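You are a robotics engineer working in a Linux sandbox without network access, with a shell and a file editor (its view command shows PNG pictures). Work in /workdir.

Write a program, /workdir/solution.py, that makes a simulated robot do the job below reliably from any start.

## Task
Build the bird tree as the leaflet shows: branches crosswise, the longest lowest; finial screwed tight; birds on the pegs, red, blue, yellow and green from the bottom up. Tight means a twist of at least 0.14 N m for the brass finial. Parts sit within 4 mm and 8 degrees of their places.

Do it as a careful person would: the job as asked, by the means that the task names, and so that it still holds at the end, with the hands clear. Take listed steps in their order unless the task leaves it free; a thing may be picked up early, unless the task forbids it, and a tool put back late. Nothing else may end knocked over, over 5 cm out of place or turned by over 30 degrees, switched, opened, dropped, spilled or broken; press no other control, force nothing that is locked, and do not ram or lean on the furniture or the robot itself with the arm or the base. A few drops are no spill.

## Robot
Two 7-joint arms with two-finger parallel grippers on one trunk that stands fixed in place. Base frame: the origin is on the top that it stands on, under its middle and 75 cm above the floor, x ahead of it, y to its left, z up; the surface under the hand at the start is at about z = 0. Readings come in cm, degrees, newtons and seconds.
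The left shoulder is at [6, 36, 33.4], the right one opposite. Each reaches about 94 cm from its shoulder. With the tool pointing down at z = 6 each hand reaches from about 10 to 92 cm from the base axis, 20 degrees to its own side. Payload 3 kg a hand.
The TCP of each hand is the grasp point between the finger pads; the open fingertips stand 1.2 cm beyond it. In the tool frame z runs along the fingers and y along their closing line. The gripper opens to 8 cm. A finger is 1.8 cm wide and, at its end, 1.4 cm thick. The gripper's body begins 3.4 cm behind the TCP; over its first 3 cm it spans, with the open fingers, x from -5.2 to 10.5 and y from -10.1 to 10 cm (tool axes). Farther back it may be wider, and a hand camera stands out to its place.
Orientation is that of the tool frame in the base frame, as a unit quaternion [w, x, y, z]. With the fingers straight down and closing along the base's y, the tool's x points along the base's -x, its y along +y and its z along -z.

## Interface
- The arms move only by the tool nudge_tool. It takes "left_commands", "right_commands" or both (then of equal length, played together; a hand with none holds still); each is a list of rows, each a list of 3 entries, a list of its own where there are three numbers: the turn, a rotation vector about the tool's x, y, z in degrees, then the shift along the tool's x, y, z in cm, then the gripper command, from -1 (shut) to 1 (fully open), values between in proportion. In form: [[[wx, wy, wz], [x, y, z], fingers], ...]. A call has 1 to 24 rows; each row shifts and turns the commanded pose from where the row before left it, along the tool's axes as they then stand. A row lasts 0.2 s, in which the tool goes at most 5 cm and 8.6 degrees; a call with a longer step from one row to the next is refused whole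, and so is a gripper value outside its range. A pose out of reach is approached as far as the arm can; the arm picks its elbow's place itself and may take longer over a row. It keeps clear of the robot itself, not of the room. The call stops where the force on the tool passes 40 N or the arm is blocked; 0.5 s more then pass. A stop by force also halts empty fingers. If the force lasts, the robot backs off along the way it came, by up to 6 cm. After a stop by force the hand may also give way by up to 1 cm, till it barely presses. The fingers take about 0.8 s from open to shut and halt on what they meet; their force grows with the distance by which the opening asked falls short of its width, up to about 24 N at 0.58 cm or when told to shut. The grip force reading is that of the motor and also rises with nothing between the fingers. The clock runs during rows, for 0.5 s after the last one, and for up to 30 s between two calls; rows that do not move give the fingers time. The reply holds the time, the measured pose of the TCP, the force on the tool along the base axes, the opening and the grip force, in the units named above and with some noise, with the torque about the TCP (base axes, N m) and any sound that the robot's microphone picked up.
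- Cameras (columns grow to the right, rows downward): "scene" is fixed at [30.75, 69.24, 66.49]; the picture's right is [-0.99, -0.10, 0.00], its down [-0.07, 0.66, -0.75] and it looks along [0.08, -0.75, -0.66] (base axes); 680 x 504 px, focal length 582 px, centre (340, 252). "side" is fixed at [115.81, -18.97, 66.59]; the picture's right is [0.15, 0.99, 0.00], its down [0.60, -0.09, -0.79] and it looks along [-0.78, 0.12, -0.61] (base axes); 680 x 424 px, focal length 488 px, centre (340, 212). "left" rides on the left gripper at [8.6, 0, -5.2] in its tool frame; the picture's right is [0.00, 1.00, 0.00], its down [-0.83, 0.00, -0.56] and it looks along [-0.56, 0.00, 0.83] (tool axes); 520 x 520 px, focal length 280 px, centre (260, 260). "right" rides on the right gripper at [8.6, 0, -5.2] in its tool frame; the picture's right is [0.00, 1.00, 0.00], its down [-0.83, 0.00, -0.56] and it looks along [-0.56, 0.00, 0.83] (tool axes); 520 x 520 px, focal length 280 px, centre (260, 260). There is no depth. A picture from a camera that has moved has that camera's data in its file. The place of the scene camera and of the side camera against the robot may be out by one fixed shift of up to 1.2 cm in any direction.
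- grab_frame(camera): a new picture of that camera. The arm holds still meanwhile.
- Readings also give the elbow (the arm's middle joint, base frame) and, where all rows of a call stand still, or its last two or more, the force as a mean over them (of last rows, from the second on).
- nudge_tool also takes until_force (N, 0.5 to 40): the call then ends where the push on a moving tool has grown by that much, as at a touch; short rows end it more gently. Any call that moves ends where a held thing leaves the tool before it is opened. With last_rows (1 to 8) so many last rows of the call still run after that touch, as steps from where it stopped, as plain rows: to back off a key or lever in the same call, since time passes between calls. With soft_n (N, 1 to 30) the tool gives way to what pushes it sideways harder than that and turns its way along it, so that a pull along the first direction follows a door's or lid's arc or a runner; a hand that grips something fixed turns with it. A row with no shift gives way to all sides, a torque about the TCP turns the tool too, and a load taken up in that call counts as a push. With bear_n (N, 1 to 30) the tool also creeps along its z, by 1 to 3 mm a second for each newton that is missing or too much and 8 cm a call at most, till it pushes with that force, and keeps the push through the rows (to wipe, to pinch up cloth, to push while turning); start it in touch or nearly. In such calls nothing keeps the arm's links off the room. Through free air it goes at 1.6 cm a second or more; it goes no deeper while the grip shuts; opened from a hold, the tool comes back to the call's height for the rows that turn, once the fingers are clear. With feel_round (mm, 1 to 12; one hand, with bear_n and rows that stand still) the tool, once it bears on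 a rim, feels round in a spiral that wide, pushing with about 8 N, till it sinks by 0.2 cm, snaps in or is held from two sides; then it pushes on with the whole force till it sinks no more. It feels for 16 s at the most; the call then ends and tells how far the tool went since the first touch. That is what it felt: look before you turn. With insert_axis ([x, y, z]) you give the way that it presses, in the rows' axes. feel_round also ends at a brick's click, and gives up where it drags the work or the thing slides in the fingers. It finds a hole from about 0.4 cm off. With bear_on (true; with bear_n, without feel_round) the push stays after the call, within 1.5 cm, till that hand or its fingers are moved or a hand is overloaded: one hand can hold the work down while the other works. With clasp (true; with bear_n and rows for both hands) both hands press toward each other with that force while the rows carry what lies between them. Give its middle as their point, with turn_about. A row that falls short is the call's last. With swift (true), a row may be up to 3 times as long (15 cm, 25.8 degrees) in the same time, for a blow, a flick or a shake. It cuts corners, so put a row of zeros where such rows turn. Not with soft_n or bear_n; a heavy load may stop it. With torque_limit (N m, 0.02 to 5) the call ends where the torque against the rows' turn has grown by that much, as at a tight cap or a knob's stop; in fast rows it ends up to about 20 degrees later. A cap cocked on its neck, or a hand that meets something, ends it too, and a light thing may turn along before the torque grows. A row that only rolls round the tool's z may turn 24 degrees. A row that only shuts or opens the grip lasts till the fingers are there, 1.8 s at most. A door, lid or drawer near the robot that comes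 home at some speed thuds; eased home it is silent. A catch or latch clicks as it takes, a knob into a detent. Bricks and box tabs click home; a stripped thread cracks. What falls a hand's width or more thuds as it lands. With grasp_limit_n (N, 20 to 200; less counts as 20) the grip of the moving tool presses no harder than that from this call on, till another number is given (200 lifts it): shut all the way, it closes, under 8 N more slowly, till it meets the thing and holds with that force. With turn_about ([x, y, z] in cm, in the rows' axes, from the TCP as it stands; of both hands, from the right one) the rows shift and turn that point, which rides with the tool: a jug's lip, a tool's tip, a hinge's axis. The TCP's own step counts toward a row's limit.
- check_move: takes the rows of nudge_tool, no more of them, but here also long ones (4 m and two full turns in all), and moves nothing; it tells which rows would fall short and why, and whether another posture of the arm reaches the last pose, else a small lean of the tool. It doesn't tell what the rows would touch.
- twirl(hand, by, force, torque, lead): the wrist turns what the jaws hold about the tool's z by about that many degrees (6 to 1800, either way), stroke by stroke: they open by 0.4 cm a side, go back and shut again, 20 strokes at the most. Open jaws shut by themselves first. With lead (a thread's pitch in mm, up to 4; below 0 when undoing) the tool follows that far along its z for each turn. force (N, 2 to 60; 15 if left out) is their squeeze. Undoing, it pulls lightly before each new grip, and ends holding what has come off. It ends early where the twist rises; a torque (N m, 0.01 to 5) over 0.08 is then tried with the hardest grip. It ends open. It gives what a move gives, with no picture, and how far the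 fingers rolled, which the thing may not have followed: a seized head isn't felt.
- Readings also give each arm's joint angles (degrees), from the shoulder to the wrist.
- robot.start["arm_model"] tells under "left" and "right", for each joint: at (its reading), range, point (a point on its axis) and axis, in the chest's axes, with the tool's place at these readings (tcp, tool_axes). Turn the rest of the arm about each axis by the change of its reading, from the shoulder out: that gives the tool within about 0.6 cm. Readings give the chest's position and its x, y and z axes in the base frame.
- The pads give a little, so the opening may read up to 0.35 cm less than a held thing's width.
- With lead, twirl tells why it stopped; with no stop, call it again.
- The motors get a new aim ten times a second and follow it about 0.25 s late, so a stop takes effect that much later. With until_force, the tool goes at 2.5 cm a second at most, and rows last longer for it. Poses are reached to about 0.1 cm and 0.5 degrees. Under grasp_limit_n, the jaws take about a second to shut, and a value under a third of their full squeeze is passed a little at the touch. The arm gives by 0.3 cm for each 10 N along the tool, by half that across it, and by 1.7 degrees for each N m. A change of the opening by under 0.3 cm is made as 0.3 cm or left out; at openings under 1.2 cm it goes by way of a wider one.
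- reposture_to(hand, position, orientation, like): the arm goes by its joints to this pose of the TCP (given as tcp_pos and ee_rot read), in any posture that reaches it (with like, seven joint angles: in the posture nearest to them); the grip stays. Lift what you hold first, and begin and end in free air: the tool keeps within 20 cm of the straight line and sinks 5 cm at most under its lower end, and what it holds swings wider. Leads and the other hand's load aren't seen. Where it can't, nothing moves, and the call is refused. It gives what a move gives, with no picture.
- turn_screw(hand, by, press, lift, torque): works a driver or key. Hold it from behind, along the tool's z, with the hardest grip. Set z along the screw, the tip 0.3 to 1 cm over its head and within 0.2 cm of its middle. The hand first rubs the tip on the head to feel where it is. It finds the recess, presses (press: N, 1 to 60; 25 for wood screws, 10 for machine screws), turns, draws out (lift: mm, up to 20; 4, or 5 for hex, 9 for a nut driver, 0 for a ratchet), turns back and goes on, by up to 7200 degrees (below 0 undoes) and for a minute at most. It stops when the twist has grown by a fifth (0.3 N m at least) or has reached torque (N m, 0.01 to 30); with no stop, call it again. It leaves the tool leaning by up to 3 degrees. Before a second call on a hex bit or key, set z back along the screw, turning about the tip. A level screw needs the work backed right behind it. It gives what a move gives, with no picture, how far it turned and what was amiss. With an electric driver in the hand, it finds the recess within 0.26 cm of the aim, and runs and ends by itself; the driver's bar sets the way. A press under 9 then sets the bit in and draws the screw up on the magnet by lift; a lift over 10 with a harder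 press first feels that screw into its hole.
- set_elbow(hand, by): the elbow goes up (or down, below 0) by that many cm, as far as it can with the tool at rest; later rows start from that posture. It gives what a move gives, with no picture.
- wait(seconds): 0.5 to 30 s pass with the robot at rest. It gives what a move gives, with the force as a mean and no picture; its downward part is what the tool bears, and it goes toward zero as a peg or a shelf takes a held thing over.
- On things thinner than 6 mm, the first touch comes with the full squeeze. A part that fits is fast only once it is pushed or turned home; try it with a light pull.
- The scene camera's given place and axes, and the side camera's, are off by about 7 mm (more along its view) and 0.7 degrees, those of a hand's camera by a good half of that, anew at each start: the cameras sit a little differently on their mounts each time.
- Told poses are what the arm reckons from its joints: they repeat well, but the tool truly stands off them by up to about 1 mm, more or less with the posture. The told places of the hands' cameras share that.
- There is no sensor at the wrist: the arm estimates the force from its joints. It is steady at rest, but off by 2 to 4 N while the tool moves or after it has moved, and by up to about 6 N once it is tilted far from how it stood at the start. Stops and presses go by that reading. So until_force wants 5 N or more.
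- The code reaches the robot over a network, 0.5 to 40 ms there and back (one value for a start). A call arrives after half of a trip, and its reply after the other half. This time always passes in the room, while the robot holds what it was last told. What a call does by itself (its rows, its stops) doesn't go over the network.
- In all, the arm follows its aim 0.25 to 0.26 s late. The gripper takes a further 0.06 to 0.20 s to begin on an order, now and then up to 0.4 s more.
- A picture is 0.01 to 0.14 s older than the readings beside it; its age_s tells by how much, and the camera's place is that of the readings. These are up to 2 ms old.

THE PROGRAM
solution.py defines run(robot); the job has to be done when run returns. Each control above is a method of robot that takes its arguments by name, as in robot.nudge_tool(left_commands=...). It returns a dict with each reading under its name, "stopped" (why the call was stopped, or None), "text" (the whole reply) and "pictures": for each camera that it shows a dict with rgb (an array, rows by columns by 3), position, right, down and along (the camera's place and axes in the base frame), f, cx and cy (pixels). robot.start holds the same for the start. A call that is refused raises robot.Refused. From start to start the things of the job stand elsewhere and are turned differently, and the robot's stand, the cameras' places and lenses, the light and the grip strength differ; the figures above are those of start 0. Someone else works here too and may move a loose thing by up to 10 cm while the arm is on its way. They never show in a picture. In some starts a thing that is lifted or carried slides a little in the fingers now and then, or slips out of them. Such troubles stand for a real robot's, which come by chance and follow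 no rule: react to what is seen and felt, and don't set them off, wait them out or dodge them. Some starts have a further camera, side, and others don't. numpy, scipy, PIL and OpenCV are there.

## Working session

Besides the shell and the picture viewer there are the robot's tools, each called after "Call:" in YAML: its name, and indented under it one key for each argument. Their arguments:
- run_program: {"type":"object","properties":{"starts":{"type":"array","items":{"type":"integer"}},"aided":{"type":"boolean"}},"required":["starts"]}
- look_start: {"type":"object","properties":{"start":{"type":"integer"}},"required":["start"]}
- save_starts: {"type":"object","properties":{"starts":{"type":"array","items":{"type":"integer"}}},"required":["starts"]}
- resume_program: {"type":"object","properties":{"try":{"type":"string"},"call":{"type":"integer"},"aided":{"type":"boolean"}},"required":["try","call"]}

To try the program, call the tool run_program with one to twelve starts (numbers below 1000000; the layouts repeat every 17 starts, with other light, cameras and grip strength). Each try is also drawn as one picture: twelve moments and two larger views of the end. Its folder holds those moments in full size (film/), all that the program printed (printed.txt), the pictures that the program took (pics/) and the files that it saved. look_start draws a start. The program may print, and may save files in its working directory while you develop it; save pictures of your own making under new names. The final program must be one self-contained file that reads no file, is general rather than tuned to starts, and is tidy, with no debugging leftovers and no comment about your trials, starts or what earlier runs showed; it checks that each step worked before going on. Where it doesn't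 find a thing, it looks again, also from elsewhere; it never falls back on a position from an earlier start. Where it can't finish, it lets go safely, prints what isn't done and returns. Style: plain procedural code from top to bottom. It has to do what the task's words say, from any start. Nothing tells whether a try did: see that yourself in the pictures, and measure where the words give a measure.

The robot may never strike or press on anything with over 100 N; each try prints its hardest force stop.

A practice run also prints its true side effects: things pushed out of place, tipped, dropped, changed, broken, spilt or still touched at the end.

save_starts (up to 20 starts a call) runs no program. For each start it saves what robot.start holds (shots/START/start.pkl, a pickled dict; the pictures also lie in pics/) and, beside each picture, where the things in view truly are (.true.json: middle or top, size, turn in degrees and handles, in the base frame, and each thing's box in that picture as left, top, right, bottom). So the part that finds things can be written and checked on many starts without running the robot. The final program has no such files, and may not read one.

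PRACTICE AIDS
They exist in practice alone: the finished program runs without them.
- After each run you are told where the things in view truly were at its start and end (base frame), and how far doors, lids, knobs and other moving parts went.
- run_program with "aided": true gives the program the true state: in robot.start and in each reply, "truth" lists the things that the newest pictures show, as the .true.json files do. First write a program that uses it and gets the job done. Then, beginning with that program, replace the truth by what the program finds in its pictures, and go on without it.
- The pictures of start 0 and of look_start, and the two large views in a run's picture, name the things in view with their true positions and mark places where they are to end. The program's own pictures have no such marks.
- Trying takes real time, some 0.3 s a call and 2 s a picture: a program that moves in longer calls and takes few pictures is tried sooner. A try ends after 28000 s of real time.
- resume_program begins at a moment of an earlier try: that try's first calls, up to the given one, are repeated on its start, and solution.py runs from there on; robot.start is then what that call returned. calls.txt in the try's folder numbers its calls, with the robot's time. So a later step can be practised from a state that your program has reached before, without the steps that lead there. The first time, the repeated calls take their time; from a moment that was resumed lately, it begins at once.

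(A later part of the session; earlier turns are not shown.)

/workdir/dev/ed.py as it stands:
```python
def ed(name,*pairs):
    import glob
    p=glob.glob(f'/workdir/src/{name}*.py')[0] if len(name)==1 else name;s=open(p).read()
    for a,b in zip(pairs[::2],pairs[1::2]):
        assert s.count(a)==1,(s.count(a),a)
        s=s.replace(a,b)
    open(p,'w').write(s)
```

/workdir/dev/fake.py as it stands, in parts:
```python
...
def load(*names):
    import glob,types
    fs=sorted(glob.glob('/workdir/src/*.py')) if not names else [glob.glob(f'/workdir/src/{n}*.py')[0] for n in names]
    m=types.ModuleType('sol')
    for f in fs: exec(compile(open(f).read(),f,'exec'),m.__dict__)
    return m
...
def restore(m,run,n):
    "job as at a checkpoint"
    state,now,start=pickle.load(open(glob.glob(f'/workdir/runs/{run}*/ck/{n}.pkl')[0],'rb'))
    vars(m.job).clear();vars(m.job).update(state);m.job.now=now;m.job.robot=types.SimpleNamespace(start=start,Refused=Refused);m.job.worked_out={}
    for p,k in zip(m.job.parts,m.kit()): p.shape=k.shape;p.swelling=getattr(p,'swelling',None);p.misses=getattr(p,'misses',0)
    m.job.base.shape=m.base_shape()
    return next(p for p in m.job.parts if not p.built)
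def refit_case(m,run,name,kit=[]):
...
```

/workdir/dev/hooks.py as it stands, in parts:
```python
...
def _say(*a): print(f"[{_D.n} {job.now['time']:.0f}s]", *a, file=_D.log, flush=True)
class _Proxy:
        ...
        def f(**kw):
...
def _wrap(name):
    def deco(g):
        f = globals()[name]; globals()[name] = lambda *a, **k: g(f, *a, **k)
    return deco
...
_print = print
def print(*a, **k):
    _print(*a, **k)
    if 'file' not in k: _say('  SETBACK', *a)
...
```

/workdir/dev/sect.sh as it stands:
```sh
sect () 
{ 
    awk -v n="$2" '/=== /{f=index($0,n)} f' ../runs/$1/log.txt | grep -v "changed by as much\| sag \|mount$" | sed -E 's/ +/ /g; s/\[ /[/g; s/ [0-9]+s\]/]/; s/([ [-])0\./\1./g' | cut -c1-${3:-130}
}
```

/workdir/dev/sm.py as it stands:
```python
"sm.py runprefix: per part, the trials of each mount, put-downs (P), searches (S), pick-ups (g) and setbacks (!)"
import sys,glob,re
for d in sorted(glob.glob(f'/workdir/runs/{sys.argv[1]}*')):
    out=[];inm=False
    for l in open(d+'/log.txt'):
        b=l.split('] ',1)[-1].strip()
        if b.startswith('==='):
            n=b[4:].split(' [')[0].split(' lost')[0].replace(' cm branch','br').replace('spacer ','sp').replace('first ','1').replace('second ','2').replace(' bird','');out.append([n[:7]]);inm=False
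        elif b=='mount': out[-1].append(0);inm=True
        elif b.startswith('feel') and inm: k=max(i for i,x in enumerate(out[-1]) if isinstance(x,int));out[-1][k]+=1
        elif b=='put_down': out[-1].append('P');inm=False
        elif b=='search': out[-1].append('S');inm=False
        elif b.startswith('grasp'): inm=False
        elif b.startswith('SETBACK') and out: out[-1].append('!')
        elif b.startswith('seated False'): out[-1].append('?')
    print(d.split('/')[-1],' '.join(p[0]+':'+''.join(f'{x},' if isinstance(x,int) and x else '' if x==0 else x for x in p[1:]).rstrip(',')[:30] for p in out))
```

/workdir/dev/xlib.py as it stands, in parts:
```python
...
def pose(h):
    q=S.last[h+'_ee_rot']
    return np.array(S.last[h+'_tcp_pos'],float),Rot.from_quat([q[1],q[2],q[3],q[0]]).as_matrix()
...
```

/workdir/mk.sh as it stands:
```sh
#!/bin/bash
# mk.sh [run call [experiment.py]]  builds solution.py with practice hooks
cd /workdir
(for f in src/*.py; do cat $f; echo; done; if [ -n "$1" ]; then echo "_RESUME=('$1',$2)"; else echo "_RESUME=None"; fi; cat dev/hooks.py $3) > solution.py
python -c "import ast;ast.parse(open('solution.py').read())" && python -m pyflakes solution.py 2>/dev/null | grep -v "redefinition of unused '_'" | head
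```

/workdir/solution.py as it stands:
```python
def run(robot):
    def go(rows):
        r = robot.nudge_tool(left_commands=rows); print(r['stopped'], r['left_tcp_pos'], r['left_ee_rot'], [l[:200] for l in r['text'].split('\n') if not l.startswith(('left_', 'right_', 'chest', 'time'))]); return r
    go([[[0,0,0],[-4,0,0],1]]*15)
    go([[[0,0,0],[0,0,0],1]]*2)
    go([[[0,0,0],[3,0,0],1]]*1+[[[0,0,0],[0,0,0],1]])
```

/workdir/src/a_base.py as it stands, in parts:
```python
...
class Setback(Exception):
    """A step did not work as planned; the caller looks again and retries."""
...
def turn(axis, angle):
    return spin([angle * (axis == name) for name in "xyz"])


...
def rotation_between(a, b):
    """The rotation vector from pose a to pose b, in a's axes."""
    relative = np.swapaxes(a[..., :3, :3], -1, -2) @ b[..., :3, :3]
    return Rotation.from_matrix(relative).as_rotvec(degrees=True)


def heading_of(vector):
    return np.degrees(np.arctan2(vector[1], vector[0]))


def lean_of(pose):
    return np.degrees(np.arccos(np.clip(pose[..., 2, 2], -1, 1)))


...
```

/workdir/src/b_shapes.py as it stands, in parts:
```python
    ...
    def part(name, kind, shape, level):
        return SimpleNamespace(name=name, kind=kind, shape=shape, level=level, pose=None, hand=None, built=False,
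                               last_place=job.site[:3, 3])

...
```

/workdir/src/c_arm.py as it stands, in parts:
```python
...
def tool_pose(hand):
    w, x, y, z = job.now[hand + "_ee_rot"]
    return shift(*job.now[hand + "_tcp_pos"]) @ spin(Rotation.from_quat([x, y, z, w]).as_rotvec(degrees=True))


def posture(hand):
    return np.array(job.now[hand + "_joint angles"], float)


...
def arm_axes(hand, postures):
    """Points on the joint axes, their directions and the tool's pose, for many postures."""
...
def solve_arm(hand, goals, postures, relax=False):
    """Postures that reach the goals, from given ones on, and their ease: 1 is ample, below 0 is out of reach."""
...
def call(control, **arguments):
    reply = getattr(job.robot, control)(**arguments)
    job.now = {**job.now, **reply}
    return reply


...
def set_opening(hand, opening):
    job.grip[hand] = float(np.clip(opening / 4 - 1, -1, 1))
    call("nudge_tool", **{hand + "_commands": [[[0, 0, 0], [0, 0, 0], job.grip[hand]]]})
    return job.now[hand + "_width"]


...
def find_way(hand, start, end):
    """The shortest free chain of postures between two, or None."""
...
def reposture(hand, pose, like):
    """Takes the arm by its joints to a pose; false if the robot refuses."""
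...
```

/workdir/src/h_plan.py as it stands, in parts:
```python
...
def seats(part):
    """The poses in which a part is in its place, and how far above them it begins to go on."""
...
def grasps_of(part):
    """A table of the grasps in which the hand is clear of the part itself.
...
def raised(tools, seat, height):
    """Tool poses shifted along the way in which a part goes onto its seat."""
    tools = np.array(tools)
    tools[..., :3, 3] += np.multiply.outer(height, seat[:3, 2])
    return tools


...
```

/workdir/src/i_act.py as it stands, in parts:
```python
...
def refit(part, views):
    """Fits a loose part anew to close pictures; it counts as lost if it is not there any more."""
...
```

```bash
cd /workdir/dev; cat > p1.py <<'EOF'
from ed import ed
ed('c','''        stopped = call("nudge_tool", **{hand + "_commands": rows[first:first + 24]}, **options)["stopped"]
        if stopped:
            job.aim[hand] = tool_pose(hand)
            return stopped
''','''        reply = call("nudge_tool", **{hand + "_commands": rows[first:first + 24]}, **options)
        job.aim[hand] = tool_pose(hand)
        if reply["stopped"]:
            return reply["stopped"]
        if "out of reach" in reply["text"] and norm((goal - job.aim[hand])[:3] @ (3, 3, 3, 1)) > 0.3:
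            raise Setback("the %s arm fell short" % hand)
''',
'''# ---------------------------------------------------------------- what is in the way
''','''def can_slide_to(hand, tools):
    """Whether an arm gets to each of some poses near by without taking up another posture."""
    return solve_arm(hand, tools, np.tile(posture(hand), (len(tools), 1)))[1] > 0.1


# ---------------------------------------------------------------- what is in the way
''')
ed('c','''        if "out of reach" in reply["text"] and norm((goal - job.aim[hand])[:3] @ (3, 3, 3, 1)) > 0.3:''','''        if "out of reach" in reply["text"]:''')
ed('h','''            grasps = grasps[norm(rotation_between(like, part.pose @ grasps.taken), axis=1) < 20]
''','''            tools = part.pose @ grasps.taken
            grasps = grasps[(norm(rotation_between(like, tools), axis=1) < 20) & can_slide_to(hand, tools)]
''',
'''        height, turns = height + SPACER_HEIGHT, quarters[1 - part.level % 2::2]
''','''        height, turns = height + SPACER_HEIGHT, [forward @ turn("z", DRAG) @ about for about in quarters[1 - part.level % 2::2]]
''',
'''    if part.kind in BIRD_COLOURS:
        forward = turn("z", heading_of(job.site[:, 0]) - heading_of(mate[:, 0]))
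''','''    forward = turn("z", heading_of(job.site[:, 0]) - heading_of(mate[:, 0]))
    if part.kind in BIRD_COLOURS:
''',
'''SHALLOW, DEAD_END = 5.0, 30.0
''','''SHALLOW, DEAD_END = 5.0, 30.0
DRAG = 1.0  # Tightening the finial turns the branches back by this much.
''')
ed('i','''        cost[(norm(rotation_between(like, poses), axis=1) > 20) | (norm(poses[:, :3, 3] - like[:3, 3], axis=1) > 2)] = np.inf
''','''        alike = (norm(rotation_between(like, poses), axis=1) < 20) & (norm((poses - like)[:, :3, 3], axis=1) < 2)
        cost[~(alike & can_slide_to(part.hand, raised(poses @ inv(part.in_hand), poses[0], entry)))] = np.inf
''','''    poses = seats(part)[0]
    cost, drop = (values''','''    poses, entry = seats(part)
    cost, drop = (values''',
'''    if abs(set_opening(hand, 0) + 0.12 - grasp.width) > min(0.35, 0.55 * grasp.width):
        set_opening(hand, opening)
        raise Setback("the jaws did not close on it as they should")
''','''    width = set_opening(hand, 0) + PAD_GIVE
    if abs(width - grasp.width) > min(0.35, 0.55 * grasp.width):
        set_opening(hand, opening)
        raise Setback("the jaws closed to %.1f cm instead of %.1f cm" % (width, grasp.width))
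''',
'''# ---------------------------------------------------------------- taking hold and letting go
''','''# ---------------------------------------------------------------- taking hold and letting go

PAD_GIVE = 0.12

''')
EOF
PYTHONPATH=. python p1.py; cat > d12.py <<'EOF'
from fake import *
np.set_printoptions(precision=1,suppress=True,linewidth=200)
m=load();J=m.job
restore(m,'016_start29',393);p,V,D=refit_case(m,'016_start29','0399_refit');J.moving='left';J.failed=[]
m.refit(p,V);q=m.posture('left');print(q)
g=m.grasps_of(p);T=p.pose@g.taken;S=np.linalg.inv(J.site)@T
h=np.degrees(np.arctan2(*np.cross(S[:,:3,1],[0,0,-1])[:,1::-1].T));t=np.degrees(np.arctan2(-S[:,2,0],-S[:,2,2]))
k=np.argmin(abs(h+24)+abs(t+15)+10*abs(g.cost-2.4)+abs(np.degrees(np.arcsin(S[:,2,1]))-7));print(h[k],t[k],m.solve_arm('left',T[k:k+1],[q]))
EOF
OMP_NUM_THREADS=1 python d12.py; . ./sect.sh; sect 016_start30 "20 cm" | tail -9; grep -A40 "=== first blue" ../runs/016_start30/log.txt | grep " mate " | cut -c1-90
```

```text
[ 32.1  34.7   1.8 113.4  71.    7.6 108.4]
73.80862941520638 -30.00000000000001 (array([[-15.3,  89. ,  55.2, 106.6, 164. , 102.7,  34.9]]), array([-1.]))
[196] seat (0.0 .1 13.2 h0 t-40 r-1) drop 7.0
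[201] in hand q0.69 w2.72 d[-.01 -. .01] r[.15 .26 .19] 
[201] mate q0.72 d[.06 .04 .03] r[.02 .04 -.75] 
[201] seat (0.1 .0 13.3 h-0 t-40 r-1) drop 7.0
[205] feel (0.1 .0 21.9 h-0 t-40 r-1) short .00 off [. .02 .09] F [-.6, -.3, .9] w2.72
[206] in hand q0.71 w2.72 d[.02 -. -. ] r[-.05 -.27 -.04] 
[207] feel (0.1 .0 20.3 h-0 t-40 r-1) short .00 off [. .01 .04] F [-1.6, .2, .7] w2.72
[213] mate q0.57 d[-.04 -.07 -.04] r[-.32 -.4 1.42] 
[213] seated True q0.68 d[-.07 .01 .04] r[.5 .23 -1.07] 
[528 947s]   mate q0.68 d[-0.02  0.09 -0.23] r[ 0.73  0.16 -2.32] 
[539 961s]   mate q0.62 d[0.07 0.11 0.35] r[-1.19  0.63 -1.13] 
[555 979s]   mate q0.56 d[ 0.1  -0.05 -0.31] r[0.77 2.15 0.12] /workdir/dev/d12.py:8: RuntimeWarning: invalid value encountered in arcsin
  k=np.argmin(abs(h+24)+abs(t+15)+10*abs(g.cost-2.4)+abs(np.degrees(np.arcsin(S[:,2,1]))-7));print(h[k],t[k],m.solve_arm('left',T[k:k+1],[q]))
```

```bash
cd /workdir/dev; cat > x_drop.py <<'EOF'

# ======== practice: let go of carried parts now and then, to exercise the recovery
_rng = np.random.default_rng(int.from_bytes(_os.urandom(4), 'little')); _dropped = set(); _LIMIT = 4500
@_wrap('travel')
def _(f, hand, goal, end):
    part = next((p for p in job.parts if p.hand == hand), None)
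    if part is not None and part.name not in _dropped:
        _dropped.add(part.name)
        way = find_way(hand, posture(hand), end)
        if way is not None and _rng.random() < (0.45 if part.kind in BIRD_COLOURS else 0.75):
            job.moving = hand; qs = np.vstack([np.linspace(a, b, 30) for a, b in zip([posture(hand), *way], way)]); T = arm_axes(hand, qs)[2]
            gone = np.cumsum(np.r_[0, norm(np.diff(T[:, :3, 3], axis=0), axis=1)]); k = np.searchsorted(gone, _rng.uniform(0, 16)); k = min(k, len(qs) - 1)
            for stop in way[:k // 30]: reposture(hand, arm_axes(hand, stop[None])[2][0], stop)
            reposture(hand, T[k], qs[k])
            _say('  DROP', part.name, (inv(job.site) @ T[k] @ part.in_hand)[:3, 3], 'lean', lean_of(T[k] @ part.in_hand).round())
            set_opening(hand, part.width + 0.9); call('wait', seconds=1); set_opening(hand, 0)
            raise Setback('test drop')
    return f(hand, goal, end)
EOF
python - <<'EOF'
from ed import ed
ed('sm.py',"        elif b=='put_down'","        elif b.startswith('DROP'): out[-1].append('D')\n        elif 'test drop' in b or 'tree is built' in b: pass\n        elif b=='put_down'")
ed('hooks.py',"def print(*a, **k):\n    _print(*a, **k)","def print(*a, **k):\n    if 'test drop' not in str(a): _print(*a, **k)")
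EOF
cd ..; ./mk.sh; cat dev/x_drop.py >> solution.py; python -m pyflakes solution.py | grep -v "redefinition of unused '_'"; cd dev; OMP_NUM_THREADS=1 timeout 500 python tp.py -q 0 2 9 13 2>&1 | grep "set-downs\|Error\|rror\|NONE\|fail" | tail
```

```text
0 set-downs 1 time 35
2 set-downs 3 time 57
9 set-downs 3 time 57
13 set-downs 3 time 48
python3.13: No module named pyflakes
```

Call:
run_program:
  starts: [36,37,38,39,40,41,44,47,48,51]
  aided: true

```text
start 36: the program ran to its end; ended at 917 s after 675 calls; force stops 0; side effects: none; picture: runs/019_start36/film.png
truly, at the start (base frame, cm): square tree stem middle [41.7, -44.0, 2.5], turned -87.0 degrees; wooden spacer middle [59.5, -1.9, 2.8], turned -103.0 degrees; perching bird middle [34.2, 4.4, 1.1], turned 93.0 degrees; perching bird middle [51.6, 9.3, 3.1], turned 115.0 degrees; perching bird middle [70.6, 15.2, 1.1], turned -107.0 degrees; wooden spacer middle [64.6, 6.0, 2.8], turned -10.0 degrees; long branch middle [52.3, -41.5, 2.2], turned 90.0 degrees; perching bird middle [48.6, 2.2, 3.1], turned -8.0 degrees; longest branch middle [47.0, -47.0, 2.2], turned 90.0 degrees; wooden spacer middle [39.8, 21.9, 2.8], turned -14.0 degrees; perching bird middle [69.4, -3.7, 1.9], turned -17.0 degrees; perching bird middle [50.1, 19.2, 3.1], turned 134.0 degrees; perching bird middle [37.6, 8.1, 1.9], turned -165.0 degrees; wooden spacer middle [44.1, 11.7, 2.8], turned 26.0 degrees; shortest branch middle [67.8, -40.4, 1.9], turned -169.0 degrees; perching bird middle [61.9, -11.6, 3.1], turned -107.0 degrees
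truly, at the end (base frame, cm): square tree stem middle [52.6, -16.8, 11.8], turned 90.0 degrees; wooden spacer middle [52.6, -17.0, 5.6], turned -135.0 degrees; perching bird middle [34.2, 4.4, 1.1], turned 93.0 degrees; perching bird middle [51.6, 9.3, 3.1], turned 114.0 degrees; perching bird middle [70.6, 15.2, 1.1], turned -107.0 degrees; wooden spacer middle [52.6, -16.8, 14.0], turned -74.0 degrees; long branch middle [52.5, -16.8, 12.3], turned 0.0 degrees; perching bird middle [48.6, 2.2, 3.1], turned -8.0 degrees; longest branch middle [52.5, -16.9, 8.1], turned -89.0 degrees; wooden spacer middle [52.6, -16.7, 18.1], turned -108.0 degrees; perching bird middle [69.4, -2.4, 1.9], turned -16.0 degrees; perching bird middle [50.1, 19.2, 3.1], turned 134.0 degrees; perching bird middle [37.6, 8.1, 1.9], turned -165.0 degrees; wooden spacer middle [52.5, -16.9, 9.8], turned -89.0 degrees; shortest branch middle [52.7, -16.7, 20.7], turned -180.0 degrees; perching bird middle [61.9, -11.6, 3.1], turned -107.0 degrees
finial: there is no room to take it
finial: there is no room to take it
finial: there is no room to take it
finial: there is no room to take it
finial: there is no room to take it
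finial: there is no room to take it
finial: there is no room to take it
finial: there is no room to take it
finial: there is no room to take it
finial: there is no room to take it
finial: there is no room to take it
finial: there is no room to take it
finial: there is no room to take it
finial: there is no room to take it
finial: there is no room to take it
finial: there is no room to take it
finial: there is no room to take it
finial: there is no room to take it
finial: there is no room to take it
finial: there is no room to take it
finial: there is no room to take it
Giving up: the finial could not be put on.
Not done: finial, first red bird, second red bird, first blue bird, second blue bird, first yellow bird, second yellow bird, first green bird, second green bird.

start 37: the program ran to its end; ended at 1399 s after 843 calls; force stops 0; side effects: tree bird red0 on the floor; picture: runs/019_start37/film.png
truly, at the start (base frame, cm): square tree stem middle [41.7, -44.0, 2.5], turned -102.0 degrees; wooden spacer middle [58.6, -2.9, 2.8], turned -91.0 degrees; perching bird middle [70.0, 4.1, 1.9], turned -9.0 degrees; perching bird middle [51.6, 9.3, 3.1], turned 115.0 degrees; perching bird middle [43.9, 24.7, 3.1], turned -55.0 degrees; wooden spacer middle [65.5, -13.0, 2.8], turned -151.0 degrees; long branch middle [52.3, -41.5, 2.2], turned 90.0 degrees; perching bird middle [69.2, -5.6, 1.9], turned -74.0 degrees; longest branch middle [47.0, -47.0, 2.2], turned 90.0 degrees; wooden spacer middle [55.2, 23.7, 2.8], turned -8.0 degrees; perching bird middle [59.3, 4.9, 3.1], turned -147.0 degrees; perching bird middle [57.3, 17.3, 3.1], turned 31.0 degrees; perching bird middle [35.0, 6.0, 1.1], turned 126.0 degrees; wooden spacer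 middle [37.1, 18.2, 2.1], turned -146.0 degrees; shortest branch middle [65.6, -20.2, 2.2], turned -25.0 degrees; perching bird middle [68.7, 9.2, 1.9], turned 101.0 degrees
truly, at the end (base frame, cm): square tree stem middle [52.5, -16.8, 11.8], turned 180.0 degrees; wooden spacer middle [52.5, -16.9, 9.8], turned -26.0 degrees; perching bird middle [111.2, 47.2, -73.6], turned 160.0 degrees; perching bird middle [52.4, -6.5, 9.8], turned 90.0 degrees; perching bird middle [43.9, 24.7, 3.1], turned -55.0 degrees; wooden spacer middle [52.5, -16.8, 14.0], turned 166.0 degrees; long branch middle [52.5, -16.8, 12.3], turned 178.0 degrees; perching bird middle [69.2, -5.6, 1.9], turned -74.0 degrees; longest branch middle [52.5, -16.9, 8.2], turned -92.0 degrees; wooden spacer middle [52.5, -16.7, 18.2], turned -51.0 degrees; perching bird middle [59.3, 4.9, 3.1], turned -147.0 degrees; perching bird middle [57.3, 17.3, 3.1], turned 31.0 degrees; perching bird middle [35.0, 6.0, 1.1], turned 126.0 degrees; wooden spacer middle [52.5, -17.0, 5.6], turned 113.0 degrees; shortest branch middle [52.5, -16.6, 20.7], turned -2.0 degrees; perching bird middle [68.7, 9.2, 1.9], turned 101.0 degrees
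stem: it lies otherwise than it did
stem: it lies otherwise than it did
spacer 1: it is not where it was
first red bird: stopped in row 3 (right hand): the held thing left the tool; the commanded pose is now the measured one
Giving up: the second red bird was not found.
Not done: second red bird, first blue bird, second blue bird, first yellow bird, second yellow bird, first green bird, second green bird.

start 38: the program ran to its end; ended at 1252 s after 753 calls; force stops 0; side effects: none; picture: runs/019_start38/film.png
truly, at the start (base frame, cm): square tree stem middle [41.7, -44.0, 2.5], turned -83.0 degrees; wooden spacer middle [69.2, -9.5, 1.6], turned -99.0 degrees; perching bird middle [50.2, -1.1, 3.1], turned 39.0 degrees; perching bird middle [51.6, 9.3, 3.1], turned 115.0 degrees; perching bird middle [39.8, 15.0, 3.1], turned 39.0 degrees; wooden spacer middle [64.4, 5.1, 2.8], turned 4.0 degrees; long branch middle [52.3, -41.5, 2.2], turned 90.0 degrees; perching bird middle [55.9, 3.4, 3.1], turned 133.0 degrees; longest branch middle [47.0, -47.0, 2.2], turned 90.0 degrees; wooden spacer middle [68.1, 11.3, 1.6], turned 130.0 degrees; perching bird middle [41.9, 0.6, 3.1], turned 133.0 degrees; perching bird middle [57.9, 21.1, 3.1], turned 81.0 degrees; perching bird middle [34.2, 10.9, 1.9], turned -139.0 degrees; wooden spacer middle [49.1, 22.6, 2.8], turned 157.0 degrees; shortest branch middle [68.7, -23.0, 1.0], turned -100.0 degrees; perching bird middle [60.7, -2.6, 3.1], turned -31.0 degrees
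truly, at the end (base frame, cm): square tree stem middle [52.6, -16.9, 11.8], turned -1.0 degrees; wooden spacer middle [52.5, -17.0, 5.6], turned -26.0 degrees; perching bird middle [52.4, -6.7, 10.0], turned 90.0 degrees; perching bird middle [51.8, -27.2, 10.0], turned 90.0 degrees; perching bird middle [35.1, 11.3, 1.6], turned -171.0 degrees; wooden spacer middle [52.7, -16.8, 14.1], turned -78.0 degrees; long branch middle [52.7, -16.9, 12.4], turned -2.0 degrees; perching bird middle [61.2, -17.1, 13.8], turned 91.0 degrees; longest branch middle [52.5, -16.9, 8.1], turned -92.0 degrees; wooden spacer middle [52.6, -16.9, 9.8], turned 66.0 degrees; perching bird middle [41.9, 0.6, 3.1], turned 133.0 degrees; perching bird middle [57.9, 21.1, 3.1], turned 81.0 degrees; perching bird middle [32.7, 10.4, 1.9], turned 167.0 degrees; wooden spacer middle [52.8, -16.8, 18.3], turned 94.0 degrees; shortest branch middle [52.8, -16.8, 20.8], turned 179.0 degrees; perching bird middle [60.7, -2.6, 3.1], turned -31.0 degrees
spacer 3: stopped in row 3 (right hand): the held thing left the tool; the commanded pose is now the measured one
finial: it is out of the right arm's reach
finial: it is out of the right arm's reach
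finial: it is out of the left arm's reach
finial: it is out of the left arm's reach
Giving up: the second blue bird was not found.
Not done: second blue bird, first yellow bird, second yellow bird, first green bird, second green bird.

start 39: the program ran to its end; ended at 1548 s after 950 calls; force stops 0; side effects: none; picture: runs/019_start39/film.png
truly, at the start (base frame, cm): square tree stem middle [41.7, -44.0, 2.5], turned -85.0 degrees; wooden spacer middle [67.5, -10.3, 1.6], turned 63.0 degrees; perching bird middle [43.0, 0.0, 3.1], turned -120.0 degrees; perching bird middle [37.1, 9.3, 1.9], turned -167.0 degrees; perching bird middle [49.1, 15.2, 3.1], turned -79.0 degrees; wooden spacer middle [65.2, 5.4, 2.8], turned 87.0 degrees; long branch middle [52.3, -41.5, 2.2], turned 90.0 degrees; perching bird middle [69.4, -0.7, 1.9], turned 116.0 degrees; longest branch middle [47.0, -47.0, 2.2], turned 90.0 degrees; wooden spacer middle [37.6, 18.1, 1.6], turned 111.0 degrees; perching bird middle [63.1, -1.9, 3.1], turned 158.0 degrees; perching bird middle [48.6, 25.9, 3.1], turned -47.0 degrees; perching bird middle [51.0, 9.8, 3.1], turned -84.0 degrees; wooden spacer middle [68.9, 12.4, 1.4], turned 94.0 degrees; shortest branch middle [69.0, -43.0, 1.0], turned 75.0 degrees; perching bird middle [57.2, 2.7, 3.1], turned 73.0 degrees
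truly, at the end (base frame, cm): square tree stem middle [52.5, -16.8, 11.8], turned 0.0 degrees; wooden spacer middle [52.6, -16.7, 14.0], turned -71.0 degrees; perching bird middle [52.4, -6.6, 9.8], turned 89.0 degrees; perching bird middle [51.9, -26.4, 2.3], turned -179.0 degrees; perching bird middle [49.1, 15.2, 3.1], turned -79.0 degrees; wooden spacer middle [52.6, -16.8, 9.8], turned 83.0 degrees; long branch middle [52.6, -16.8, 12.4], turned -1.0 degrees; perching bird middle [69.9, -9.2, 1.7], turned -87.0 degrees; longest branch middle [52.5, -16.9, 8.2], turned 89.0 degrees; wooden spacer middle [52.6, -16.6, 18.2], turned 94.0 degrees; perching bird middle [63.2, -1.9, 3.1], turned 159.0 degrees; perching bird middle [48.6, 25.9, 3.1], turned -47.0 degrees; perching bird middle [51.0, 9.8, 3.1], turned -84.0 degrees; wooden spacer middle [52.5, -17.0, 5.6], turned 23.0 degrees; shortest branch middle [52.6, -16.6, 20.7], turned -1.0 degrees; perching bird middle [57.2, 2.7, 3.1], turned 73.0 degrees
spacer 2: it is out of the right arm's reach
finial: stopped in row 3 (right hand): the held thing left the tool; the commanded pose is now the measured one
second red bird: it is not seen in its place
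second red bird: there is no room to take it
second red bird: there is no room to take it
second red bird: there is no room to take it
second red bird: there is no room to take it
second red bird: there is no room to take it
second red bird: there is no room to take it
second red bird: there is no room to take it
second red bird: it lies otherwise than it did
second red bird: there is no room to take it
second red bird: there is no room to take it
second red bird: there is no room to take it
second red bird: there is no room to take it
second red bird: there is no room to take it
second red bird: there is no room to take it
second red bird: there is no room to take it
second red bird: there is no room to take it
second red bird: there is no room to take it
second red bird: there is no room to take it
second red bird: there is no room to take it
second red bird: there is no room to take it
second red bird: there is no room to take it
Giving up: the second red bird could not be put on.
Not done: second red bird, first blue bird, second blue bird, first yellow bird, second yellow bird, first green bird, second green bird.

start 40: the program ran to its end; ended at 357 s after 240 calls; force stops 0; side effects: none; picture: runs/019_start40/film.png
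truly, at the start (base frame, cm): square tree stem middle [41.7, -44.0, 2.5], turned -79.0 degrees; wooden spacer middle [68.5, -0.6, 1.6], turned 52.0 degrees; perching bird middle [61.3, -3.9, 3.1], turned 3.0 degrees; perching bird middle [51.6, 9.3, 3.1], turned 115.0 degrees; perching bird middle [40.5, 24.7, 3.1], turned -91.0 degrees; wooden spacer middle [58.4, 6.8, 2.8], turned -101.0 degrees; long branch middle [52.3, -41.5, 2.2], turned 90.0 degrees; perching bird middle [51.6, 2.9, 3.1], turned 103.0 degrees; longest branch middle [47.0, -47.0, 2.2], turned 90.0 degrees; wooden spacer middle [44.9, 19.1, 2.8], turned -84.0 degrees; perching bird middle [42.3, 4.7, 3.1], turned 69.0 degrees; perching bird middle [46.1, 12.5, 3.1], turned -161.0 degrees; perching bird middle [36.1, 10.3, 1.9], turned -178.0 degrees; wooden spacer middle [51.1, 22.0, 2.8], turned -3.0 degrees; shortest branch middle [65.2, -40.7, 2.2], turned -80.0 degrees; perching bird middle [69.7, -10.6, 1.6], turned 111.0 degrees
truly, at the end (base frame, cm): square tree stem middle [36.4, -44.0, 0.6], turned -91.0 degrees; wooden spacer middle [68.5, -0.6, 1.6], turned 52.0 degrees; perching bird middle [61.3, -3.9, 3.1], turned 3.0 degrees; perching bird middle [51.6, 9.3, 3.1], turned 115.0 degrees; perching bird middle [40.5, 24.7, 3.1], turned -91.0 degrees; wooden spacer middle [58.4, 6.8, 2.8], turned -101.0 degrees; long branch middle [52.3, -41.5, 2.2], turned 90.0 degrees; perching bird middle [51.6, 2.9, 3.1], turned 103.0 degrees; longest branch middle [47.0, -47.0, 2.2], turned 90.0 degrees; wooden spacer middle [44.9, 19.1, 2.8], turned -84.0 degrees; perching bird middle [42.3, 4.7, 3.1], turned 69.0 degrees; perching bird middle [46.1, 12.5, 3.1], turned -161.0 degrees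; perching bird middle [36.1, 10.3, 1.9], turned -178.0 degrees; wooden spacer middle [51.1, 22.0, 2.8], turned -3.0 degrees; shortest branch middle [65.2, -40.7, 2.2], turned -80.0 degrees; perching bird middle [69.7, -10.6, 1.6], turned 111.0 degrees
stem: stopped (right hand): the held thing left the tool; the commanded pose is now the measured one
stem: there is no room to take it
stem: there is no room to take it
stem: there is no room to take it
stem: there is no room to take it
stem: there is no room to take it
stem: there is no room to take it
stem: there is no room to take it
stem: there is no room to take it
stem: there is no room to take it
stem: there is no room to take it
stem: there is no room to take it
stem: there is no room to take it
stem: there is no room to take it
stem: there is no room to take it
stem: there is no room to take it
stem: there is no room to take it
stem: there is no room to take it
stem: there is no room to take it
stem: there is no room to take it
stem: there is no room to take it
stem: there is no room to take it
Giving up: the stem could not be put on.
Not done: stem, spacer 1, 23 cm branch, spacer 2, 20 cm branch, spacer 3, 15 cm branch, spacer 4, 12 cm branch, finial, first red bird, second red bird, first blue bird, second blue bird, first yellow bird, second yellow bird, first green bird, second green bird.

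start 41: the program ran to its end; ended at 301 s after 203 calls; force stops 0; side effects: tree bead0 on the floor; picture: runs/019_start41/film.png
truly, at the start (base frame, cm): square tree stem middle [41.7, -44.0, 2.5], turned -95.0 degrees; wooden spacer middle [60.4, 4.8, 2.8], turned 113.0 degrees; perching bird middle [69.4, 7.0, 1.9], turned -51.0 degrees; perching bird middle [49.6, 9.0, 3.1], turned -99.0 degrees; perching bird middle [64.3, 23.3, 3.1], turned 165.0 degrees; wooden spacer middle [69.3, -10.0, 1.6], turned 86.0 degrees; long branch middle [52.3, -41.5, 2.2], turned 90.0 degrees; perching bird middle [60.6, -0.6, 3.1], turned -130.0 degrees; longest branch middle [47.0, -47.0, 2.2], turned 90.0 degrees; wooden spacer middle [55.1, 21.9, 2.8], turned -160.0 degrees; perching bird middle [36.7, 4.5, 1.9], turned 168.0 degrees; perching bird middle [57.4, 11.6, 3.1], turned 61.0 degrees; perching bird middle [34.0, 8.1, 1.7], turned -64.0 degrees; wooden spacer middle [44.3, 23.1, 2.8], turned 105.0 degrees; shortest branch middle [68.5, -37.9, 1.6], turned -64.0 degrees; perching bird middle [51.8, -3.1, 3.1], turned 29.0 degrees
truly, at the end (base frame, cm): square tree stem middle [52.5, -17.0, 11.8], turned 90.0 degrees; wooden spacer middle [72.4, -8.1, -73.6], turned -179.0 degrees; perching bird middle [69.4, 7.0, 1.9], turned -51.0 degrees; perching bird middle [49.6, 9.0, 3.1], turned -99.0 degrees; perching bird middle [64.3, 23.3, 3.1], turned 166.0 degrees; wooden spacer middle [69.3, -10.0, 1.6], turned 86.0 degrees; long branch middle [52.3, -41.5, 2.2], turned 90.0 degrees; perching bird middle [60.6, -0.6, 3.1], turned -130.0 degrees; longest branch middle [47.0, -47.0, 2.2], turned 90.0 degrees; wooden spacer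 middle [55.1, 21.9, 2.8], turned -160.0 degrees; perching bird middle [36.7, 4.5, 1.9], turned 168.0 degrees; perching bird middle [57.4, 11.6, 3.1], turned 61.0 degrees; perching bird middle [34.0, 8.1, 1.7], turned -64.0 degrees; wooden spacer middle [44.3, 23.1, 2.8], turned 105.0 degrees; shortest branch middle [68.5, -37.9, 1.6], turned -64.0 degrees; perching bird middle [51.8, -3.1, 3.1], turned 29.0 degrees
Giving up: the spacer 1 was not found.
Not done: spacer 1, 23 cm branch, spacer 2, 20 cm branch, spacer 3, 15 cm branch, spacer 4, 12 cm branch, finial, first red bird, second red bird, first blue bird, second blue bird, first yellow bird, second yellow bird, first green bird, second green bird.

start 44: the program ran to its end; ended at 844 s after 632 calls; force stops 0; side effects: tree bead0 on the floor; picture: runs/019_start44/film.png
truly, at the start (base frame, cm): square tree stem middle [41.7, -44.0, 2.5], turned -93.0 degrees; wooden spacer middle [69.8, 5.1, 1.4], turned -79.0 degrees; perching bird middle [62.0, -1.0, 3.1], turned -25.0 degrees; perching bird middle [35.3, 17.8, 1.9], turned -65.0 degrees; perching bird middle [60.8, 12.2, 3.1], turned -146.0 degrees; wooden spacer middle [62.9, -12.5, 2.8], turned 11.0 degrees; long branch middle [52.3, -41.5, 2.2], turned 90.0 degrees; perching bird middle [47.1, 3.6, 3.1], turned 90.0 degrees; longest branch middle [47.0, -47.0, 2.2], turned 90.0 degrees; wooden spacer middle [67.5, 17.3, 1.6], turned -94.0 degrees; perching bird middle [70.2, 10.0, 1.1], turned -132.0 degrees; perching bird middle [54.3, 19.3, 3.1], turned -148.0 degrees; perching bird middle [49.9, 10.7, 3.1], turned 2.0 degrees; wooden spacer middle [46.9, 24.8, 2.8], turned 108.0 degrees; shortest branch middle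 [67.7, -45.1, 1.4], turned -91.0 degrees; perching bird middle [69.5, -4.8, 1.9], turned 65.0 degrees
truly, at the end (base frame, cm): square tree stem middle [52.5, -17.0, 11.8], turned -90.0 degrees; wooden spacer middle [51.7, 11.7, -73.6], turned -15.0 degrees; perching bird middle [62.0, -1.0, 3.1], turned -25.0 degrees; perching bird middle [35.3, 17.8, 1.9], turned -65.0 degrees; perching bird middle [60.8, 12.2, 3.1], turned -146.0 degrees; wooden spacer middle [62.9, -12.5, 2.8], turned 11.0 degrees; long branch middle [52.3, -41.5, 2.2], turned 90.0 degrees; perching bird middle [47.1, 3.6, 3.1], turned 90.0 degrees; longest branch middle [47.0, -47.0, 2.2], turned 90.0 degrees; wooden spacer middle [67.5, 17.3, 1.6], turned -94.0 degrees; perching bird middle [70.2, 10.0, 1.1], turned -132.0 degrees; perching bird middle [54.3, 19.3, 3.1], turned -148.0 degrees; perching bird middle [49.9, 10.7, 3.1], turned 2.0 degrees; wooden spacer middle [46.9, 24.8, 2.8], turned 108.0 degrees; shortest branch middle [67.7, -45.1, 1.4], turned -91.0 degrees; perching bird middle [69.5, -4.8, 1.9], turned 65.0 degrees
stem: it would not go on
stem: it would not go on
stem: it would not go on
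stem: it would not go on
stem: it cannot go on as it is held
stem: it lies otherwise than it did
Giving up: the spacer 1 was not found.
Not done: spacer 1, 23 cm branch, spacer 2, 20 cm branch, spacer 3, 15 cm branch, spacer 4, 12 cm branch, finial, first red bird, second red bird, first blue bird, second blue bird, first yellow bird, second yellow bird, first green bird, second green bird.

start 47: the program ran to its end; ended at 626 s after 392 calls; force stops 0; side effects: tree bead3 on the floor; picture: runs/019_start47/film.png
truly, at the start (base frame, cm): square tree stem middle [53.5, -29.9, 2.5], turned -48.0 degrees; wooden spacer middle [36.8, 26.0, 1.6], turned -114.0 degrees; perching bird middle [34.0, 11.2, 3.1], turned -126.0 degrees; perching bird middle [24.0, 14.1, 3.1], turned 35.0 degrees; perching bird middle [12.3, 22.5, 3.1], turned -37.0 degrees; wooden spacer middle [47.0, 15.3, 1.4], turned 133.0 degrees; long branch middle [47.7, -15.6, 2.2], turned -133.0 degrees; perching bird middle [28.9, 7.6, 3.1], turned 146.0 degrees; longest branch middle [59.4, -28.3, 2.2], turned 135.0 degrees; wooden spacer middle [25.0, 20.1, 2.8], turned 29.0 degrees; perching bird middle [40.7, 20.0, 1.9], turned 18.0 degrees; perching bird middle [16.6, 17.4, 3.1], turned -155.0 degrees; perching bird middle [17.0, 9.3, 3.1], turned 124.0 degrees; wooden spacer middle [26.0, 36.3, 1.6], turned -34.0 degrees; shortest branch middle [66.4, -5.2, 1.8], turned 83.0 degrees; perching bird middle [19.3, -4.4, 1.4], turned -43.0 degrees
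truly, at the end (base frame, cm): square tree stem middle [42.1, -3.2, 11.8], turned 136.0 degrees; wooden spacer middle [42.1, -3.1, 9.8], turned -141.0 degrees; perching bird middle [34.0, 11.2, 3.1], turned -126.0 degrees; perching bird middle [24.0, 14.1, 3.1], turned 35.0 degrees; perching bird middle [12.3, 22.5, 3.1], turned -37.0 degrees; wooden spacer middle [42.1, -3.2, 5.6], turned 160.0 degrees; long branch middle [42.1, -3.1, 12.3], turned -134.0 degrees; perching bird middle [28.9, 7.6, 3.1], turned 146.0 degrees; longest branch middle [42.1, -3.2, 8.1], turned 136.0 degrees; wooden spacer middle [25.0, 20.1, 2.8], turned 29.0 degrees; perching bird middle [40.7, 20.0, 1.9], turned 18.0 degrees; perching bird middle [16.6, 17.4, 3.1], turned -155.0 degrees; perching bird middle [17.0, 9.3, 3.1], turned 124.0 degrees; wooden spacer middle [103.9, 59.7, -73.6], turned -117.0 degrees; shortest branch middle [66.4, -5.2, 1.8], turned 83.0 degrees; perching bird middle [19.3, -4.4, 1.4], turned -43.0 degrees
Giving up: the spacer 3 was not found.
Not done: spacer 3, 15 cm branch, spacer 4, 12 cm branch, finial, first red bird, second red bird, first blue bird, second blue bird, first yellow bird, second yellow bird, first green bird, second green bird.

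start 48: the program ran to its end; ended at 1256 s after 741 calls; force stops 0; side effects: tree bird yellow1 on the floor; picture: runs/019_start48/film.png
truly, at the start (base frame, cm): square tree stem middle [41.7, -44.0, 2.5], turned -102.0 degrees; wooden spacer middle [59.4, -3.7, 2.8], turned -9.0 degrees; perching bird middle [45.8, -0.9, 3.1], turned 85.0 degrees; perching bird middle [52.1, 7.3, 3.1], turned -45.0 degrees; perching bird middle [49.5, 21.6, 3.1], turned 121.0 degrees; wooden spacer middle [63.8, 7.3, 2.8], turned 98.0 degrees; long branch middle [52.3, -41.5, 2.2], turned 90.0 degrees; perching bird middle [70.2, -3.2, 1.9], turned -140.0 degrees; longest branch middle [47.0, -47.0, 2.2], turned 90.0 degrees; wooden spacer middle [63.4, 17.5, 2.8], turned -11.0 degrees; perching bird middle [70.8, 2.5, 1.9], turned -75.0 degrees; perching bird middle [56.4, 19.7, 3.1], turned -127.0 degrees; perching bird middle [33.0, 7.0, 1.6], turned -83.0 degrees; wooden spacer middle [62.8, 24.6, 2.8], turned 155.0 degrees; shortest branch middle [65.3, -30.7, 2.2], turned -59.0 degrees; perching bird middle [71.1, -13.7, 1.6], turned 97.0 degrees
truly, at the end (base frame, cm): square tree stem middle [52.5, -17.0, 11.8], turned -90.0 degrees; wooden spacer middle [52.5, -17.0, 5.6], turned -45.0 degrees; perching bird middle [52.2, -6.7, 10.0], turned 90.0 degrees; perching bird middle [52.0, -27.4, 10.0], turned 89.0 degrees; perching bird middle [43.3, -17.0, 14.2], turned 90.0 degrees; wooden spacer middle [52.5, -17.1, 18.1], turned -71.0 degrees; long branch middle [52.5, -17.1, 12.3], turned 0.0 degrees; perching bird middle [60.8, -17.1, 14.2], turned 89.0 degrees; longest branch middle [52.5, -17.0, 8.1], turned -91.0 degrees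; wooden spacer middle [52.5, -17.1, 9.8], turned 45.0 degrees; perching bird middle [70.8, 2.5, 1.9], turned -75.0 degrees; perching bird middle [108.9, 50.7, -73.1], turned -139.0 degrees; perching bird middle [33.0, 7.0, 1.6], turned -83.0 degrees; wooden spacer middle [52.5, -17.1, 14.0], turned 89.0 degrees; shortest branch middle [52.5, -17.1, 20.7], turned 0.0 degrees; perching bird middle [71.1, -13.7, 1.6], turned 97.0 degrees
23 cm branch: it lies otherwise than it did
Giving up: the first yellow bird was not found.
Not done: first yellow bird, second yellow bird, first green bird, second green bird.

start 51: the program ran to its end; ended at 334 s after 212 calls; force stops 0; side effects: tree bead0 on the floor; picture: runs/019_start51/film.png
truly, at the start (base frame, cm): square tree stem middle [53.5, -29.9, 2.5], turned -32.0 degrees; wooden spacer middle [48.6, 14.7, 1.4], turned -45.0 degrees; perching bird middle [26.1, 0.2, 3.1], turned 110.0 degrees; perching bird middle [22.8, 14.8, 3.1], turned 160.0 degrees; perching bird middle [9.6, 15.9, 3.1], turned 112.0 degrees; wooden spacer middle [33.2, 20.4, 2.8], turned -51.0 degrees; long branch middle [59.3, -20.6, 2.2], turned 135.0 degrees; perching bird middle [24.4, 5.9, 3.1], turned 135.0 degrees; longest branch middle [59.4, -28.3, 2.2], turned 135.0 degrees; wooden spacer middle [18.2, 25.0, 2.8], turned 161.0 degrees; perching bird middle [33.9, 12.1, 3.1], turned 51.0 degrees; perching bird middle [5.7, 11.4, 1.9], turned -58.0 degrees; perching bird middle [17.0, 9.3, 3.1], turned 124.0 degrees; wooden spacer middle [25.4, 31.3, 2.8], turned 140.0 degrees; shortest branch middle [58.2, 2.8, 1.0], turned 128.0 degrees; perching bird middle [31.8, 6.1, 3.1], turned 74.0 degrees
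truly, at the end (base frame, cm): square tree stem middle [42.1, -3.2, 11.8], turned -44.0 degrees; wooden spacer middle [53.5, 75.9, -73.4], turned -79.0 degrees; perching bird middle [26.1, 0.2, 3.1], turned 110.0 degrees; perching bird middle [22.8, 14.8, 3.1], turned 160.0 degrees; perching bird middle [9.6, 15.9, 3.1], turned 112.0 degrees; wooden spacer middle [33.2, 20.4, 2.8], turned -52.0 degrees; long branch middle [59.3, -20.6, 2.2], turned 135.0 degrees; perching bird middle [24.4, 5.9, 3.1], turned 134.0 degrees; longest branch middle [59.4, -28.3, 2.2], turned 135.0 degrees; wooden spacer middle [18.2, 25.0, 2.8], turned 161.0 degrees; perching bird middle [33.9, 12.1, 3.1], turned 51.0 degrees; perching bird middle [5.7, 11.4, 1.9], turned -58.0 degrees; perching bird middle [17.0, 9.3, 3.1], turned 124.0 degrees; wooden spacer middle [25.4, 31.3, 2.8], turned 140.0 degrees; shortest branch middle [58.2, 2.8, 1.0], turned 128.0 degrees; perching bird middle [31.8, 6.1, 3.1], turned 74.0 degrees
Giving up: the spacer 1 was not found.
Not done: spacer 1, 23 cm branch, spacer 2, 20 cm branch, spacer 3, 15 cm branch, spacer 4, 12 cm branch, finial, first red bird, second red bird, first blue bird, second blue bird, first yellow bird, second yellow bird, first green bird, second green bird.
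```

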